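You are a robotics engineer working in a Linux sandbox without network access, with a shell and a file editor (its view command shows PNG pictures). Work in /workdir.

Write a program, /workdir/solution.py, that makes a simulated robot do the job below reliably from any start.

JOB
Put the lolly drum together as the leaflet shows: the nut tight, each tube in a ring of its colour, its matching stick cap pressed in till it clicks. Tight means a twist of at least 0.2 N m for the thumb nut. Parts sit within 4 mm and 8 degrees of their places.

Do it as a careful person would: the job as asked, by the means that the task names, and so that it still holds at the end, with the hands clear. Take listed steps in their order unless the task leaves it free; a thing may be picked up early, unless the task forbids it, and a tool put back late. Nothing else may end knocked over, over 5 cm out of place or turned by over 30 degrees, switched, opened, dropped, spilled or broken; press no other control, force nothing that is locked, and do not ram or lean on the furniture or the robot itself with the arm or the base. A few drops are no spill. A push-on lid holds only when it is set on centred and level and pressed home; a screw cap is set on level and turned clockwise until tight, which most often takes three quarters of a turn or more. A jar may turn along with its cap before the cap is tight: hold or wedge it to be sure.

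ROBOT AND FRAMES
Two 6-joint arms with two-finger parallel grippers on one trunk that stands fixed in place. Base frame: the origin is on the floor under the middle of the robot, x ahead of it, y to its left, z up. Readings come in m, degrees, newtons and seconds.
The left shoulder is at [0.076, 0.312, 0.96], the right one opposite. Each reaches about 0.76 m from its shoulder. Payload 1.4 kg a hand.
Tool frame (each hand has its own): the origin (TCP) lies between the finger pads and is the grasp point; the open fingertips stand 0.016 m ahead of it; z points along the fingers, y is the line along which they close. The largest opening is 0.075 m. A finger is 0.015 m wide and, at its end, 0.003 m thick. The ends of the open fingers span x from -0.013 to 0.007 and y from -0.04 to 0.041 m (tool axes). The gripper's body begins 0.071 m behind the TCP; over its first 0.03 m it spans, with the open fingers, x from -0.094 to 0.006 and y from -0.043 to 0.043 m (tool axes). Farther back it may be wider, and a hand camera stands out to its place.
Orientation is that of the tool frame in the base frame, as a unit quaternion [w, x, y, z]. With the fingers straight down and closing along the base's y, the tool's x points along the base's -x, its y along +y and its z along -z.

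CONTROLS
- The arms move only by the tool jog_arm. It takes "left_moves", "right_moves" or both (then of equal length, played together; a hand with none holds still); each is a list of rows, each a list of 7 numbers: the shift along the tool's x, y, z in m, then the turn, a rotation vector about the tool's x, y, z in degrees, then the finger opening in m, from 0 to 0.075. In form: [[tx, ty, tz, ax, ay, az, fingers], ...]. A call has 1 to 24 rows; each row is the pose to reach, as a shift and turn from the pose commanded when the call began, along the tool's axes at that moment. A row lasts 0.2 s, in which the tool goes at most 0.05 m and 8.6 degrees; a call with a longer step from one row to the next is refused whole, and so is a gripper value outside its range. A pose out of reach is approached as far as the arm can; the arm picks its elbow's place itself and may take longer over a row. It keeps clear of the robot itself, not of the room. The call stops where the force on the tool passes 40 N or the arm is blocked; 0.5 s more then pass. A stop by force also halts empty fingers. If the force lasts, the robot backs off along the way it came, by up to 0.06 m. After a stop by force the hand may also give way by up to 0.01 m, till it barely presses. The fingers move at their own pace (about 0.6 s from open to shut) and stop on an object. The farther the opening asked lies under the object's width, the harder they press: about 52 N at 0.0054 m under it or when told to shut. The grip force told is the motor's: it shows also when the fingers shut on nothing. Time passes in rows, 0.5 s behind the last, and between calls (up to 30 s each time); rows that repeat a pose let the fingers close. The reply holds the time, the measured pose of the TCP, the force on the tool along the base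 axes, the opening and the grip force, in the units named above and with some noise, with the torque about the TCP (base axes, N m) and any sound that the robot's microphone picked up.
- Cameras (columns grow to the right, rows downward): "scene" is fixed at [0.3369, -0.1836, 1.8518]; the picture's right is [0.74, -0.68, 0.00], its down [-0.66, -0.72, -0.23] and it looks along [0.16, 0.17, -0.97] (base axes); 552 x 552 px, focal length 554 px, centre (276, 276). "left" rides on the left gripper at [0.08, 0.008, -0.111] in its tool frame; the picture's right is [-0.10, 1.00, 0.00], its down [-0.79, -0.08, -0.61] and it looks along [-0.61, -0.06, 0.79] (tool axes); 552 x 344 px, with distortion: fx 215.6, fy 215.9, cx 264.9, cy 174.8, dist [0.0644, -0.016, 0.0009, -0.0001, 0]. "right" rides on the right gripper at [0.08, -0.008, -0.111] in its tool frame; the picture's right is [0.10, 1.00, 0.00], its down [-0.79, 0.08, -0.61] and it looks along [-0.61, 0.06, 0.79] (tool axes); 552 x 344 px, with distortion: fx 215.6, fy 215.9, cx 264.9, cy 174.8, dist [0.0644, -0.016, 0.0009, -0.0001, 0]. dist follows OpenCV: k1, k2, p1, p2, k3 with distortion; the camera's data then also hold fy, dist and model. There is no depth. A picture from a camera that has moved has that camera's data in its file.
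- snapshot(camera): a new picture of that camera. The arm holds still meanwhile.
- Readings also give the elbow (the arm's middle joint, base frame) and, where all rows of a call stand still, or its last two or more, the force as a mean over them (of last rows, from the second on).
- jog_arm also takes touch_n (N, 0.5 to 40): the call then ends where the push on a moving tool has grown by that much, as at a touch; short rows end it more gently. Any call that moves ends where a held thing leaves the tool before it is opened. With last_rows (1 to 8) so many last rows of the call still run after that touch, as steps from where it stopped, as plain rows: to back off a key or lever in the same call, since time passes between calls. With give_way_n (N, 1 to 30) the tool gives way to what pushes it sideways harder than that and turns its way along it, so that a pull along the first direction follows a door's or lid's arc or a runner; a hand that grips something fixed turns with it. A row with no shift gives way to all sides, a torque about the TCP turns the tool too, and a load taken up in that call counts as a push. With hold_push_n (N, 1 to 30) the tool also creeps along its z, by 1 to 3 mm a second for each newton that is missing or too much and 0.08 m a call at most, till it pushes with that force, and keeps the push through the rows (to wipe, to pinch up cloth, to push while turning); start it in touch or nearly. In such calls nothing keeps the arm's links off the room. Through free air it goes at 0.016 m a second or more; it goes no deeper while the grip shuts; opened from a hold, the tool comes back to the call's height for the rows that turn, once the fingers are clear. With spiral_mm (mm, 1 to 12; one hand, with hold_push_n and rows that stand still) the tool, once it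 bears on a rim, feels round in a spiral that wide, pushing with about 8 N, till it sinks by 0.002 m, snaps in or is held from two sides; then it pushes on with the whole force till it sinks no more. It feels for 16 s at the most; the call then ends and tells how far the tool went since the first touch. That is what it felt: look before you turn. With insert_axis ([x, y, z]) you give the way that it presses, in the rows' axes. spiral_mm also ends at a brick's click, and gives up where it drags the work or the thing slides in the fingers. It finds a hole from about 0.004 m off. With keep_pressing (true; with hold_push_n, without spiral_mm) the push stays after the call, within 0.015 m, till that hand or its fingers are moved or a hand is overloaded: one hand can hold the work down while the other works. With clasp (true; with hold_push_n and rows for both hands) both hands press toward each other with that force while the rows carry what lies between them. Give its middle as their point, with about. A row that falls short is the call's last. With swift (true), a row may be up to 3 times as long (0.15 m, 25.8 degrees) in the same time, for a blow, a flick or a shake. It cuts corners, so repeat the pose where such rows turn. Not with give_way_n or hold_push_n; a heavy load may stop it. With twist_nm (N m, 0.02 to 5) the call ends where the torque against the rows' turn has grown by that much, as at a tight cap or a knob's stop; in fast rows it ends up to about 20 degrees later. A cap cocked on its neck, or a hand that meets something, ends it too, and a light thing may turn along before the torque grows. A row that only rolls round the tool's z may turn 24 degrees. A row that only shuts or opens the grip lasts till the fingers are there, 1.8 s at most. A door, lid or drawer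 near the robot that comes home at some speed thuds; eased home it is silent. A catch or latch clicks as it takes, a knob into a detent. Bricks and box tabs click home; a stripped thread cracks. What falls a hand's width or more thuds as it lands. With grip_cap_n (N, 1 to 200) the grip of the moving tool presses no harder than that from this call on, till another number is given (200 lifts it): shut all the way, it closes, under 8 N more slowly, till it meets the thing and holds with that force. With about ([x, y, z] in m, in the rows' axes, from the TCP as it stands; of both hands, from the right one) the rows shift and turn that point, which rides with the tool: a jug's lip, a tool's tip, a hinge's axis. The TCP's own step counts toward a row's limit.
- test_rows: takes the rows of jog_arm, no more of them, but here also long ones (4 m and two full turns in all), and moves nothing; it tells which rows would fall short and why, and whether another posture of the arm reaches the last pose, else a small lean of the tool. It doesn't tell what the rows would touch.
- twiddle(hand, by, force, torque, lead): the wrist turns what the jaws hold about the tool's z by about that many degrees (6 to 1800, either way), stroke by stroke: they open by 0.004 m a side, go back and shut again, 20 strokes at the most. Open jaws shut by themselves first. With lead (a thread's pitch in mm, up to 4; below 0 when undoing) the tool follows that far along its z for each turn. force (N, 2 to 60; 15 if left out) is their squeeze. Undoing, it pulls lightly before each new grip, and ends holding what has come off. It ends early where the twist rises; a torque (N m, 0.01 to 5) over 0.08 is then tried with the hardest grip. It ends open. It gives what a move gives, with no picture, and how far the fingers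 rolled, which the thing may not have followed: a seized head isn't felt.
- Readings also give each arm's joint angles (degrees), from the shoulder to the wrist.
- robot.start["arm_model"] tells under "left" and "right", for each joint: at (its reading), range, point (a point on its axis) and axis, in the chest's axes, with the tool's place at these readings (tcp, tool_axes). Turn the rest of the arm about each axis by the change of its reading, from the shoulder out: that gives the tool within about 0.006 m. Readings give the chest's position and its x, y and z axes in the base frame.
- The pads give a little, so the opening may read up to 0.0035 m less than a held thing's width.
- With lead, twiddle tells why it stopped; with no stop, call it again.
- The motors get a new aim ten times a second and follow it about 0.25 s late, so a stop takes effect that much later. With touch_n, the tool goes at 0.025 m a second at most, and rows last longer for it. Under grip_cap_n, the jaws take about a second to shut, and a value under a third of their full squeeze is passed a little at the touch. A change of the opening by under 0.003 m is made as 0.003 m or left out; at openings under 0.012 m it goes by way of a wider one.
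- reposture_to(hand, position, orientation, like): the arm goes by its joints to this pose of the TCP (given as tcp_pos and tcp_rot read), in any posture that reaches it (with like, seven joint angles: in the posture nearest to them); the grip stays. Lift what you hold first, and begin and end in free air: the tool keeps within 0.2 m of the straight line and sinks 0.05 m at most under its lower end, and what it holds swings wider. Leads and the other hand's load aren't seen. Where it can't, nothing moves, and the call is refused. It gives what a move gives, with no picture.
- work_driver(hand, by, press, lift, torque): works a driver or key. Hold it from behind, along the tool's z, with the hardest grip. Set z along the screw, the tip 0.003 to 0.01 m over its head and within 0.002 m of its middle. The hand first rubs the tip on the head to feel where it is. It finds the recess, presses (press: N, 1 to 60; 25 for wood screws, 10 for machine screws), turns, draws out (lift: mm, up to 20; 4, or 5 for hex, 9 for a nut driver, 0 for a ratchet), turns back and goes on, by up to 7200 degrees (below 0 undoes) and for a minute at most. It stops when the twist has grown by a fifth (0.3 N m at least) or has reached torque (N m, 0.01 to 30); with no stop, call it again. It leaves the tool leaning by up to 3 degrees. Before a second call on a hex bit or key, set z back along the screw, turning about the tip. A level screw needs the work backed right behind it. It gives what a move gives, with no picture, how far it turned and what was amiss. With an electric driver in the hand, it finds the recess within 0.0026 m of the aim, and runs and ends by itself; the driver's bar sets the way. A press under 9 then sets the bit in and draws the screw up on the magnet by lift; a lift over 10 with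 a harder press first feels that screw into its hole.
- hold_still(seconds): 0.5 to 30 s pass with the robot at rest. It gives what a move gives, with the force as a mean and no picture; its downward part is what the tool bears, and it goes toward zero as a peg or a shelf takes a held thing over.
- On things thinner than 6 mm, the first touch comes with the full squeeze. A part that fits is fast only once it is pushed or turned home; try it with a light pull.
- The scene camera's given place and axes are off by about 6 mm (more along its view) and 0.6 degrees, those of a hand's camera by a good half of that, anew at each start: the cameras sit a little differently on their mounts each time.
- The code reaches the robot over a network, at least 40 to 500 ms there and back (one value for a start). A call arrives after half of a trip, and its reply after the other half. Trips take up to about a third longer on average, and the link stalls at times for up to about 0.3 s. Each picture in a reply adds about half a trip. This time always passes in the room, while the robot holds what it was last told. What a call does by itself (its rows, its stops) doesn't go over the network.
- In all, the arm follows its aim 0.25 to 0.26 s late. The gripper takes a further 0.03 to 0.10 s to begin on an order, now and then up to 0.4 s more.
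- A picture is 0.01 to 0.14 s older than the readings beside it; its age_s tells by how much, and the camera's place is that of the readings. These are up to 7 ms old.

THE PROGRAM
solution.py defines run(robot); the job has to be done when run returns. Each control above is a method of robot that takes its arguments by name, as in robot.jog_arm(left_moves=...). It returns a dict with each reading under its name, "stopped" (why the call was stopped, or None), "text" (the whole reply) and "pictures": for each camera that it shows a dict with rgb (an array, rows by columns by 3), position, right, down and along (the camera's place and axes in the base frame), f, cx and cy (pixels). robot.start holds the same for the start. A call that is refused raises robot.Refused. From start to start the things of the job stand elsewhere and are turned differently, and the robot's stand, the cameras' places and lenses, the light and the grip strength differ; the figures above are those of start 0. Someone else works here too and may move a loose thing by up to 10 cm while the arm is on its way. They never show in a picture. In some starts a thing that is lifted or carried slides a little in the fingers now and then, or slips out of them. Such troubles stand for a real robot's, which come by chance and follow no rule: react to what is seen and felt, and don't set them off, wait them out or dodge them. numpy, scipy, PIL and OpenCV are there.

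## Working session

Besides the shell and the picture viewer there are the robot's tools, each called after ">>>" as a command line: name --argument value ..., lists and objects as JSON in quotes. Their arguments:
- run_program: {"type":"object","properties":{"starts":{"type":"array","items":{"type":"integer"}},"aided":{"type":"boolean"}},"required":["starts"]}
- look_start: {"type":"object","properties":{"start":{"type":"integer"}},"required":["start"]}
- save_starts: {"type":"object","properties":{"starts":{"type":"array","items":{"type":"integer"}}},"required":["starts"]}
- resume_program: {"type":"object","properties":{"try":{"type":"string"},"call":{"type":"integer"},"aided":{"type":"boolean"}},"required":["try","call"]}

Start 0 reads:
t: 0.0
left_tcp_pos: [0.2504, 0.4812, 0.9593]
left_tcp_rot: [-0.001, 0.0, 1.0, 0.001]
left_contact_force: [0.4, -0.7, -0.2]
left_wrist_torque: [-0.01, -0.01, -0.01]
left_opening: 0.075
left_grasp_force: 0.0
left_joint angles: [-37.7, 5.4, 0.0, 103.6, 70.9, 90.2, -37.6]
left_elbow: [0.0958, 0.3271, 1.2231]
right_tcp_pos: [0.2761, -0.4435, 1.0025]
right_tcp_rot: [0.002, 0.001, 1.0, -0.004]
right_contact_force: [0.2, 0.9, 0.3]
right_wrist_torque: [0.0, 0.01, -0.01]
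right_opening: 0.075
right_grasp_force: 0.1
right_joint angles: [-28.7, 5.3, 0.0, 93.9, 80.5, 90.3, -28.6]
right_elbow: [0.0991, -0.321, 1.2231]
chest position: [0.0001, 0.0001, 0.96]
chest axes: [[1.0, -0.0004, 0.0], [0.0004, 1.0, 0.0], [0.0, 0.0, 1.0]]
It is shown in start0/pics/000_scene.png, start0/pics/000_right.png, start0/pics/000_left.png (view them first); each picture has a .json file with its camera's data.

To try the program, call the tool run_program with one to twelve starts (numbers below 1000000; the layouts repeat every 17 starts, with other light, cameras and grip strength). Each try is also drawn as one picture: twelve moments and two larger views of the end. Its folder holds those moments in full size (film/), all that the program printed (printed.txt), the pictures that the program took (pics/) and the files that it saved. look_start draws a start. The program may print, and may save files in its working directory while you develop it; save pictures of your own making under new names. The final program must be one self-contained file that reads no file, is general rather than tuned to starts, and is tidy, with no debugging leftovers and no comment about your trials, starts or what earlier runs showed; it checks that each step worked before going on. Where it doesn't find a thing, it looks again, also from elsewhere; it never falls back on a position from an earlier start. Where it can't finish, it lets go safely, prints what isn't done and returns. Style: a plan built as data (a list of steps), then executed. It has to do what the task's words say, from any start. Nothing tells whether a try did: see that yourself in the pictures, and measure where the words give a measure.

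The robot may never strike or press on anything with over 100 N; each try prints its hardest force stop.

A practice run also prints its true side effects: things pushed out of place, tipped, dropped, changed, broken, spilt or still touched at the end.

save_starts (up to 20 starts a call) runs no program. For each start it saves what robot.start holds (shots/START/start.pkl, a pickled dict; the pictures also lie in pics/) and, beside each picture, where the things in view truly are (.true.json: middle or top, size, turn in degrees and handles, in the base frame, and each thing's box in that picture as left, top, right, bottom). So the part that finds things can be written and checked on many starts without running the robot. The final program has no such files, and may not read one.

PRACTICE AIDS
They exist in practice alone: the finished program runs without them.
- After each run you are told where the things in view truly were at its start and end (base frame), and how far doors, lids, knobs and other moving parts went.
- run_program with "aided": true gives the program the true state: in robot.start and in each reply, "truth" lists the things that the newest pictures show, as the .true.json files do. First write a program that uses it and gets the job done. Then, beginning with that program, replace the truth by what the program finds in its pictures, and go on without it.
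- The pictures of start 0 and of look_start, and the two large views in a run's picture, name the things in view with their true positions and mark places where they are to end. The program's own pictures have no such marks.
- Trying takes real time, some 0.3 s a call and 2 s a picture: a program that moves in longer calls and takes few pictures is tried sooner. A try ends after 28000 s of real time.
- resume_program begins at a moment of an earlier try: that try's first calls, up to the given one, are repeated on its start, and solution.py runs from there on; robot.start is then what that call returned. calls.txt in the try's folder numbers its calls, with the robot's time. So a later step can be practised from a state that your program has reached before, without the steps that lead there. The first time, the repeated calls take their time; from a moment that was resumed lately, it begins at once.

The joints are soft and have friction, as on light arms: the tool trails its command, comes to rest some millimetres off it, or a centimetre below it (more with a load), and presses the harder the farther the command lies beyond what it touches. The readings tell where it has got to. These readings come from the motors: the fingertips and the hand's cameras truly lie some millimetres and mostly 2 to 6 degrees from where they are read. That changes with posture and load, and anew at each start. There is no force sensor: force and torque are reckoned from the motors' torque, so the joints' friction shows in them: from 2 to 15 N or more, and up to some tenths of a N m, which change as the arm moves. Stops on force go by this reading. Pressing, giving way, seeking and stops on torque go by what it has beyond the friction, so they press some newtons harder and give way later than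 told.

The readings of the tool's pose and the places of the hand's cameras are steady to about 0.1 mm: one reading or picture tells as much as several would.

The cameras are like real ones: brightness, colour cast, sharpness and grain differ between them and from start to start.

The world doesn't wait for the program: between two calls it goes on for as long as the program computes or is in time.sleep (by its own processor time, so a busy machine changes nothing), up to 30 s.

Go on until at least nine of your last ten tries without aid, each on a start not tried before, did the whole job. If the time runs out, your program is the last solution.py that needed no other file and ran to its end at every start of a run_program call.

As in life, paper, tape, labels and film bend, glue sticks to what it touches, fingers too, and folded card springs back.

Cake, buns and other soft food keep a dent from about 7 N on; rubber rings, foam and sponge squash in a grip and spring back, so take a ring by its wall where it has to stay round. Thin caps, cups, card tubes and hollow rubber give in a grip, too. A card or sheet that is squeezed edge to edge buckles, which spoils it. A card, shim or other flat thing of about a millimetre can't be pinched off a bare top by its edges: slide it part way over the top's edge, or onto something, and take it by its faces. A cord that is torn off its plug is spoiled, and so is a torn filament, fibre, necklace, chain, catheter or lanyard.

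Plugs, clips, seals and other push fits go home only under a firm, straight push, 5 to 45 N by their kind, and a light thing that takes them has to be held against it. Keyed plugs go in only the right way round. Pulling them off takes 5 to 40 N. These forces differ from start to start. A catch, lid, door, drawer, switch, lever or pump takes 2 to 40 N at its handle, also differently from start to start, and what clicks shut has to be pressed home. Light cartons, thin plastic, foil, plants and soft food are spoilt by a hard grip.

```bash
cd /workdir; ls -laR . | head -50; cat start0/pics/*.json
```

```text
.:
total 16
drwxr-xr-x  4 agent agent 4096 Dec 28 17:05 .
drwxr-xr-x 22 root  root  4096 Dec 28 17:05 ..
drwxr-xr-x  2 agent agent 4096 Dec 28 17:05 pics
drwxr-xr-x  3 agent agent 4096 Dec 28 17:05 start0

./pics:
total 8
drwxr-xr-x 2 agent agent 4096 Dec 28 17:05 .
drwxr-xr-x 4 agent agent 4096 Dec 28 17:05 ..

./start0:
total 12
drwxr-xr-x 3 agent agent 4096 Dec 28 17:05 .
drwxr-xr-x 4 agent agent 4096 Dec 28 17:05 ..
drwxr-xr-x 2 agent agent 4096 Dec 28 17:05 pics

./start0/pics:
total 1088
drwxr-xr-x 2 agent agent   4096 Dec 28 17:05 .
drwxr-xr-x 3 agent agent   4096 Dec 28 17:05 ..
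-rw-r--r-- 1 agent agent    275 Jan  1  1970 000_left.json
-rw-r--r-- 1 agent agent 276364 Jan  1  1970 000_left.png
-rw-r--r-- 1 agent agent    276 Jan  1  1970 000_right.json
-rw-r--r-- 1 agent agent 287871 Jan  1  1970 000_right.png
-rw-r--r-- 1 agent agent    199 Jan  1  1970 000_scene.json
-rw-r--r-- 1 agent agent 523481 Jan  1  1970 000_scene.png
{"position": [0.169, 0.4888, 1.0704], "right": [0.0979, 0.9952, 0.0023], "down": [0.7894, -0.079, 0.6088], "along": [0.6061, -0.0578, -0.7933], "f": 215.6, "cx": 264.9, "cy": 174.8, "fy": 215.9, "dist": [0.0644, -0.016, 0.0009, -0.0001, 0], "model": "radial", "age_s": 0.047}{"position": [0.1951, -0.4503, 1.1138], "right": [-0.0947, 0.9955, -0.0079], "down": [0.7867, 0.0797, 0.6122], "along": [0.61, 0.0518, -0.7907], "f": 215.6, "cx": 264.9, "cy": 174.8, "fy": 215.9, "dist": [0.0644, -0.016, 0.0009, -0.0001, 0], "model": "radial", "age_s": 0.034}{"position": [0.3369, -0.1836, 1.8518], "right": [0.7356, -0.6774, 0.0], "down": [-0.6592, -0.7159, -0.2301], "along": [0.1558, 0.1692, -0.9732], "f": 554.5, "cx": 276.0, "cy": 276.0, "age_s": 0.073}
```

View /workdir/start0/pics/000_scene.png

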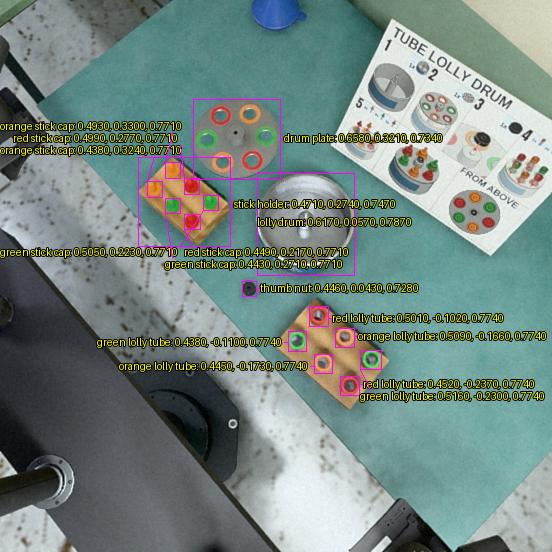

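View /workdir/start0/pics/000_right.png

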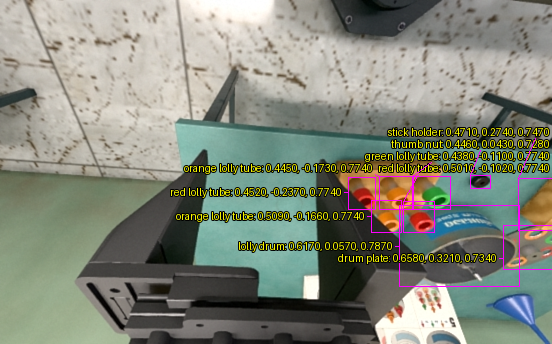

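View /workdir/start0/pics/000_left.png

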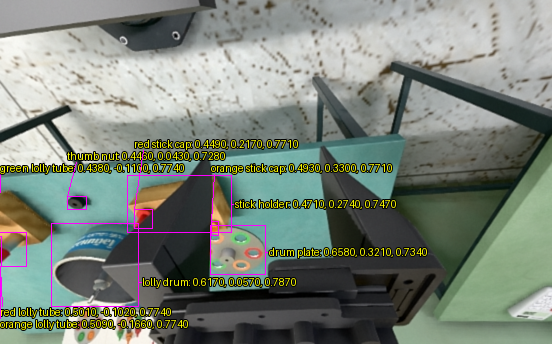

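>>> save_starts --starts '[0,1,2,3,4,5,6,7,8,9,10,11,12,13,14,15,16]'

```text
shots/0: start.pkl, pics/000_scene.true.json, pics/000_right.true.json, pics/000_left.true.json
shots/1: start.pkl, pics/000_scene.true.json, pics/000_right.true.json, pics/000_left.true.json
shots/2: start.pkl, pics/000_scene.true.json, pics/000_right.true.json, pics/000_left.true.json
shots/3: start.pkl, pics/000_scene.true.json, pics/000_right.true.json, pics/000_left.true.json
shots/4: start.pkl, pics/000_scene.true.json, pics/000_right.true.json, pics/000_left.true.json
shots/5: start.pkl, pics/000_scene.true.json, pics/000_right.true.json, pics/000_left.true.json
shots/6: start.pkl, pics/000_scene.true.json, pics/000_right.true.json, pics/000_left.true.json
shots/7: start.pkl, pics/000_scene.true.json, pics/000_right.true.json, pics/000_left.true.json
shots/8: start.pkl, pics/000_scene.true.json, pics/000_right.true.json, pics/000_left.true.json
shots/9: start.pkl, pics/000_scene.true.json, pics/000_right.true.json, pics/000_left.true.json
shots/10: start.pkl, pics/000_scene.true.json, pics/000_right.true.json, pics/000_left.true.json
shots/11: start.pkl, pics/000_scene.true.json, pics/000_right.true.json, pics/000_left.true.json
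shots/12: start.pkl, pics/000_scene.true.json, pics/000_right.true.json, pics/000_left.true.json
shots/13: start.pkl, pics/000_scene.true.json, pics/000_right.true.json, pics/000_left.true.json
shots/14: start.pkl, pics/000_scene.true.json, pics/000_right.true.json, pics/000_left.true.json
shots/15: start.pkl, pics/000_scene.true.json, pics/000_right.true.json, pics/000_left.true.json
shots/16: start.pkl, pics/000_scene.true.json, pics/000_right.true.json, pics/000_left.true.json
```

>>> look_start --start 1

```text
t: 0.0
left_tcp_pos: [0.2544, 0.4775, 0.9584]
left_tcp_rot: [-0.002, -0.001, 1.0, 0.004]
left_contact_force: [-0.1, -0.8, -0.4]
left_wrist_torque: [0.02, 0.01, 0.01]
left_opening: 0.075
left_grasp_force: 0.0
left_joint angles: [-36.4, 5.6, 0.0, 103.6, 70.6, 90.5, -36.3]
left_elbow: [0.0971, 0.3269, 1.2228]
right_tcp_pos: [0.2719, -0.4497, 1.0046]
right_tcp_rot: [0.001, 0.003, 1.0, -0.006]
right_contact_force: [0.1, -0.1, 0.1]
right_wrist_torque: [-0.01, 0.0, 0.0]
right_opening: 0.075
right_grasp_force: 0.1
right_joint angles: [-29.9, 5.1, 0.0, 93.6, 80.8, 90.6, -29.7]
right_elbow: [0.098, -0.3221, 1.2229]
chest position: [0.0001, 0.0001, 0.96]
chest axes: [[1.0, -0.0004, 0.0], [0.0004, 1.0, 0.0], [0.0, 0.0, 1.0]]
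pictures: runs/002_start1/pics/000_scene.png, runs/002_start1/pics/000_right.png, runs/002_start1/pics/000_left.png
```

```bash
cd /workdir; ls -R shots/0 runs; cat shots/0/pics/000_scene.true.json; python3 -c "
import pickle
d=pickle.load(open('shots/0/start.pkl','rb'))
for k,v in d.items():
    if k=='pictures':
        for c,p in v.items(): print(c,{a:(b if a!='rgb' else b.shape) for a,b in p.items()})
    else: print(k,':',v)
"; nproc; free -g; python3 -V; pip list 2>/dev/null
```

```text
runs:
002_start1

runs/002_start1:
pics

runs/002_start1/pics:
000_left.json
000_left.png
000_right.json
000_right.png
000_scene.json
000_scene.png

shots/0:
pics
start.pkl

shots/0/pics:
000_left.json
000_left.png
000_left.true.json
000_right.json
000_right.png
000_right.true.json
000_scene.json
000_scene.png
000_scene.true.json
{"time_s": 0.0, "things": [{"name": "lolly drum", "centre": [0.617, 0.057, 0.787], "size": [0.19, 0.19, 0.134], "yaw": -85.0, "tilt": 0, "foot_top_z": [0.72, 0.854], "box": [257, 173, 354, 275]}, {"name": "drum plate", "centre": [0.658, 0.321, 0.734], "size": [0.194, 0.194, 0.028], "yaw": -99.0, "tilt": 0, "foot_top_z": [0.72, 0.748], "box": [193, 99, 280, 179]}, {"name": "red lolly tube", "centre": [0.501, -0.102, 0.774], "size": [0.034, 0.032, 0.092], "yaw": -83.0, "tilt": 0, "foot_top_z": [0.728, 0.82], "box": [309, 306, 328, 326]}, {"name": "green lolly tube", "centre": [0.438, -0.11, 0.774], "size": [0.034, 0.032, 0.092], "yaw": -83.0, "tilt": 0, "foot_top_z": [0.728, 0.82], "box": [288, 331, 306, 351]}, {"name": "orange lolly tube", "centre": [0.509, -0.166, 0.774], "size": [0.034, 0.032, 0.092], "yaw": -83.0, "tilt": 0, "foot_top_z": [0.728, 0.82], "box": [335, 328, 354, 347]}, {"name": "red lolly tube", "centre": [0.452, -0.237, 0.774], "size": [0.034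, 0.032, 0.092], "yaw": -83.0, "tilt": 0, "foot_top_z": [0.728, 0.82], "box": [340, 376, 359, 395]}, {"name": "green lolly tube", "centre": [0.516, -0.23, 0.774], "size": [0.034, 0.032, 0.092], "yaw": -83.0, "tilt": 0, "foot_top_z": [0.728, 0.82], "box": [360, 350, 381, 369]}, {"name": "orange lolly tube", "centre": [0.445, -0.173, 0.774], "size": [0.034, 0.032, 0.092], "yaw": -83.0, "tilt": 0, "foot_top_z": [0.728, 0.82], "box": [314, 354, 332, 373]}, {"name": "thumb nut", "centre": [0.446, 0.043, 0.728], "size": [0.03, 0.03, 0.016], "yaw": -113.0, "tilt": 0, "foot_top_z": [0.72, 0.736], "box": [242, 281, 256, 296]}, {"name": "red stick cap", "centre": [0.449, 0.217, 0.771], "size": [0.031, 0.031, 0.083], "yaw": -84.0, "tilt": 0, "foot_top_z": [0.73, 0.813], "box": [184, 214, 200, 229]}, {"name": "green stick cap", "centre": [0.505, 0.223, 0.771], "size": [0.031, 0.031, 0.083], "yaw": -84.0, "tilt": 0, "foot_top_z": [0.73, 0.813], "box": [203, 195, 218, 210]}, {"name": "orange stick cap", "centre": [0.438, 0.324, 0.771], "size": [0.031, 0.031, 0.083], "yaw": -84.0, "tilt": 0, "foot_top_z": [0.73, 0.813], "box": [147, 181, 162, 197]}, {"name": "red stick cap", "centre": [0.499, 0.277, 0.771], "size": [0.031, 0.031, 0.083], "yaw": -84.0, "tilt": 0, "foot_top_z": [0.73, 0.813], "box": [184, 178, 199, 194]}, {"name": "green stick cap", "centre": [0.443, 0.271, 0.771], "size": [0.031, 0.031, 0.083], "yaw": -84.0, "tilt": 0, "foot_top_z": [0.73, 0.813], "box": [165, 198, 180, 213]}, {"name": "orange stick cap", "centre": [0.493, 0.33, 0.771], "size": [0.031, 0.031, 0.083], "yaw": -84.0, "tilt": 0, "foot_top_z": [0.73, 0.813], "box": [165, 162, 180, 178]}, {"name": "stick holder", "centre": [0.471, 0.274, 0.747], "size": [0.16, 0.104, 0.055], "yaw": -84.0, "tilt": 0, "foot_top_z":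 [0.72, 0.775], "box": [138, 157, 230, 246]}]}stopped : None
text : t: 0.0
left_tcp_pos: [0.2504, 0.4812, 0.9593]
left_tcp_rot: [-0.001, 0.0, 1.0, 0.001]
left_contact_force: [0.4, -0.7, -0.2]
left_wrist_torque: [-0.01, -0.01, -0.01]
left_opening: 0.075
left_grasp_force: 0.0
left_joint angles: [-37.7, 5.4, 0.0, 103.6, 70.9, 90.2, -37.6]
left_elbow: [0.0958, 0.3271, 1.2231]
right_tcp_pos: [0.2761, -0.4435, 1.0025]
right_tcp_rot: [0.002, 0.001, 1.0, -0.004]
right_contact_force: [0.2, 0.9, 0.3]
right_wrist_torque: [0.0, 0.01, -0.01]
right_opening: 0.075
right_grasp_force: 0.1
right_joint angles: [-28.7, 5.3, 0.0, 93.9, 80.5, 90.3, -28.6]
right_elbow: [0.0991, -0.321, 1.2231]
chest position: [0.0001, 0.0001, 0.96]
chest axes: [[1.0, -0.0004, 0.0], [0.0004, 1.0, 0.0], [0.0, 0.0, 1.0]]
t : 0.0
left_tcp_pos : [0.2504, 0.4812, 0.9593]
left_tcp_rot : [-0.001, 0.0, 1.0, 0.001]
left_contact_force : [0.4, -0.7, -0.2]
left_wrist_torque : [-0.01, -0.01, -0.01]
left_opening : 0.075
left_grasp_force : 0.0
left_joint angles : [-37.7, 5.4, 0.0, 103.6, 70.9, 90.2, -37.6]
left_elbow : [0.0958, 0.3271, 1.2231]
right_tcp_pos : [0.2761, -0.4435, 1.0025]
right_tcp_rot : [0.002, 0.001, 1.0, -0.004]
right_contact_force : [0.2, 0.9, 0.3]
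right_wrist_torque : [0.0, 0.01, -0.01]
right_opening : 0.075
right_grasp_force : 0.1
right_joint angles : [-28.7, 5.3, 0.0, 93.9, 80.5, 90.3, -28.6]
right_elbow : [0.0991, -0.321, 1.2231]
chest position : [0.0001, 0.0001, 0.96]
chest axes : [[1.0, -0.0004, 0.0], [0.0004, 1.0, 0.0], [0.0, 0.0, 1.0]]
scene {'position': array([ 0.3369, -0.1836,  1.8518]), 'right': array([ 0.7356, -0.6774,  0.    ]), 'down': array([-0.6592, -0.7159, -0.2301]), 'along': array([ 0.1558,  0.1692, -0.9732]), 'f': 554.5, 'cx': 276.0, 'cy': 276.0, 'age_s': 0.073, 'rgb': (552, 552, 3)}
right {'position': array([ 0.1951, -0.4503,  1.1138]), 'right': array([-0.0947,  0.9955, -0.0079]), 'down': array([0.7867, 0.0797, 0.6122]), 'along': array([ 0.61  ,  0.0518, -0.7907]), 'f': 215.6, 'cx': 264.9, 'cy': 174.8, 'fy': 215.9, 'dist': array([ 0.0644, -0.016 ,  0.0009, -0.0001,  0.    ]), 'model': 'radial', 'age_s': 0.034, 'rgb': (344, 552, 3)}
left {'position': array([0.169 , 0.4888, 1.0704]), 'right': array([0.0979, 0.9952, 0.0023]), 'down': array([ 0.7894, -0.079 ,  0.6088]), 'along': array([ 0.6061, -0.0578, -0.7933]), 'f': 215.6, 'cx': 264.9, 'cy': 174.8, 'fy': 215.9, 'dist': array([ 0.0644, -0.016 ,  0.0009, -0.0001,  0.    ]), 'model': 'radial', 'age_s': 0.047, 'rgb': (344, 552, 3)}
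arm_model : {'left': {'at': [-37.65, 5.43, 0.0, 103.63, 70.94, 90.17, -37.61], 'range': [[-148.0, 173.0], [-88.0, 118.0], [0.0, 0.0], [2.0, 175.0], [-88.0, 88.0], [2.0, 178.0], [-118.0, 118.0]], 'point': [[0.06, 0.3, -0.0409], [0.0759, 0.3122, 0.0], [0.0759, 0.3122, 0.0], [0.0956, 0.3275, 0.2628], [0.2945, 0.4809, 0.2395], [0.3257, 0.505, 0.1655], [0.2944, 0.481, 0.1302]], 'axis': [[0.0, 0.0, -1.0], [-0.6109, 0.7917, 0.0], [0.0, 0.0, 0.0], [-0.6109, 0.7917, 0.0], [-0.6109, 0.7917, 0.0], [0.7917, 0.6109, -0.0001], [0.0019, -0.0024, 1.0]], 'slides': [False, False, False, False, False, False, False], 'tcp': [0.2501, 0.4813, -0.0007], 'tool_axes': [[-1.0, -0.0007, 0.0019], [-0.0007, 1.0, 0.0024], [-0.0019, 0.0024, -1.0]]}, 'right': {'at': [-28.67, 5.28, 0.0, 93.9, 80.47, 90.32, -28.61], 'range': [[-148.0, 173.0], [-88.0, 118.0], [0.0, 0.0], [2.0, 175.0], [-88.0, 88.0], [2.0, 178.0], [-118.0, 118.0]], 'point': [[0.06, -0.3, -0.0409], [0.0776, -0.3096, 0.0], [0.0776, -0.3096, 0.0], [0.0989, -0.3212, 0.2629], [0.3195, -0.4419, 0.283], [0.3545, -0.4611, 0.2092], [0.32, -0.4424, 0.1737]], 'axis': [[0.0, 0.0, 1.0], [0.4798, 0.8774, 0.0], [0.0, 0.0, 0.0], [0.4798, 0.8774, 0.0], [0.4798, 0.8774, 0.0], [-0.8774, 0.4798, -0.0061], [0.0026, -0.0079, -1.0]], 'slides': [False, False, False, False, False, False, False], 'tcp': [0.2763, -0.4434, 0.0426], 'tool_axes': [[-1.0, 0.0011, -0.0026], [0.0012, 1.0, -0.0079], [0.0026, -0.0079, -1.0]]}}
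2
               total        used        free      shared  buff/cache   available
Mem:               3           0           3           0           0           3
Swap:              0           0           0
Python 3.13.15
```

View /workdir/runs/002_start1/pics/000_scene.png

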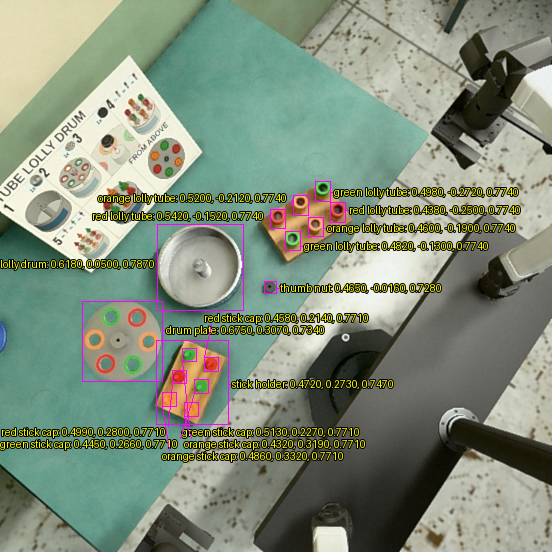

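```bash
cd /workdir; mkdir -p tmp; python3 -c "
import cv2,numpy as np,pickle
ims=[]
for s in range(17):
    d=pickle.load(open(f'shots/{s}/start.pkl','rb'))
    im=d['pictures']['scene']['rgb'][:,:,::-1].copy()
    print(s,im.shape,d['pictures']['scene']['position'],d['pictures']['scene']['f'],d['pictures']['scene']['along'])
    im=cv2.resize(im,(552,552))
    cv2.putText(im,str(s),(5,25),0,1,(0,0,255),2)
    ims.append(im)
ims.append(np.zeros_like(ims[0]))
cv2.imwrite('tmp/a.png',np.vstack([np.hstack(ims[i*3:i*3+3]) for i in range(3)]))
cv2.imwrite('tmp/b.png',np.vstack([np.hstack(ims[i*3:i*3+3]) for i in range(3,6)]))
im=pickle.load(open('shots/0/start.pkl','rb'))['pictures']['scene']['rgb'][:,:,::-1]
cv2.imwrite('tmp/c.png',cv2.resize(im[10:270,320:552],None,fx=5,fy=5,interpolation=cv2.INTER_CUBIC))
cv2.imwrite('tmp/d.png',cv2.resize(im[90:420,130:400],None,fx=4,fy=4,interpolation=cv2.INTER_CUBIC))
"
```

```text
0 (552, 552, 3) [ 0.3369 -0.1836  1.8518] 554.5 [ 0.1558  0.1692 -0.9732]
1 (552, 552, 3) [0.3335 0.118  1.8742] 464.0 [ 0.1064 -0.1407 -0.9843]
2 (552, 552, 3) [0.3182 0.0062 1.8731] 458.4 [ 0.1005  0.0589 -0.9932]
3 (552, 552, 3) [0.3624 0.269  1.8377] 573.9 [ 0.1676 -0.2391 -0.9564]
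4 (552, 552, 3) [0.3317 0.0215 1.8811] 473.9 [ 0.1303 -0.0816 -0.9881]
5 (552, 552, 3) [ 0.2285 -0.2616  1.8053] 601.3 [ 0.22    0.2819 -0.9339]
6 (552, 552, 3) [ 0.3068 -0.1527  1.8501] 544.2 [ 0.1464  0.1591 -0.9764]
7 (552, 552, 3) [0.2257 0.234  1.8077] 561.3 [ 0.2541 -0.1817 -0.95  ]
8 (552, 552, 3) [0.3292 0.0175 1.8738] 637.7 [ 0.1647 -0.0104 -0.9863]
9 (552, 552, 3) [ 0.1508 -0.076   2.1738] 640.7 [ 0.2271  0.1064 -0.968 ]
10 (552, 552, 3) [0.2998 0.3328 1.8242] 585.9 [ 0.2386 -0.3101 -0.9203]
11 (552, 552, 3) [0.3546 0.3071 1.8478] 563.1 [ 0.1856 -0.2812 -0.9415]
12 (552, 552, 3) [0.1021 0.1928 2.1651] 602.0 [ 0.2585 -0.155  -0.9535]
13 (552, 552, 3) [ 0.2926 -0.2816  1.8267] 557.0 [ 0.1442  0.2731 -0.9511]
14 (552, 552, 3) [0.31  0.106 1.869] 483.8 [ 0.128  -0.1347 -0.9826]
15 (552, 552, 3) [ 0.2662 -0.2794  1.815 ] 538.0 [ 0.1741  0.2434 -0.9542]
16 (552, 552, 3) [ 0.2279 -0.1571  1.8313] 462.6 [ 0.1571  0.1662 -0.9735]
```

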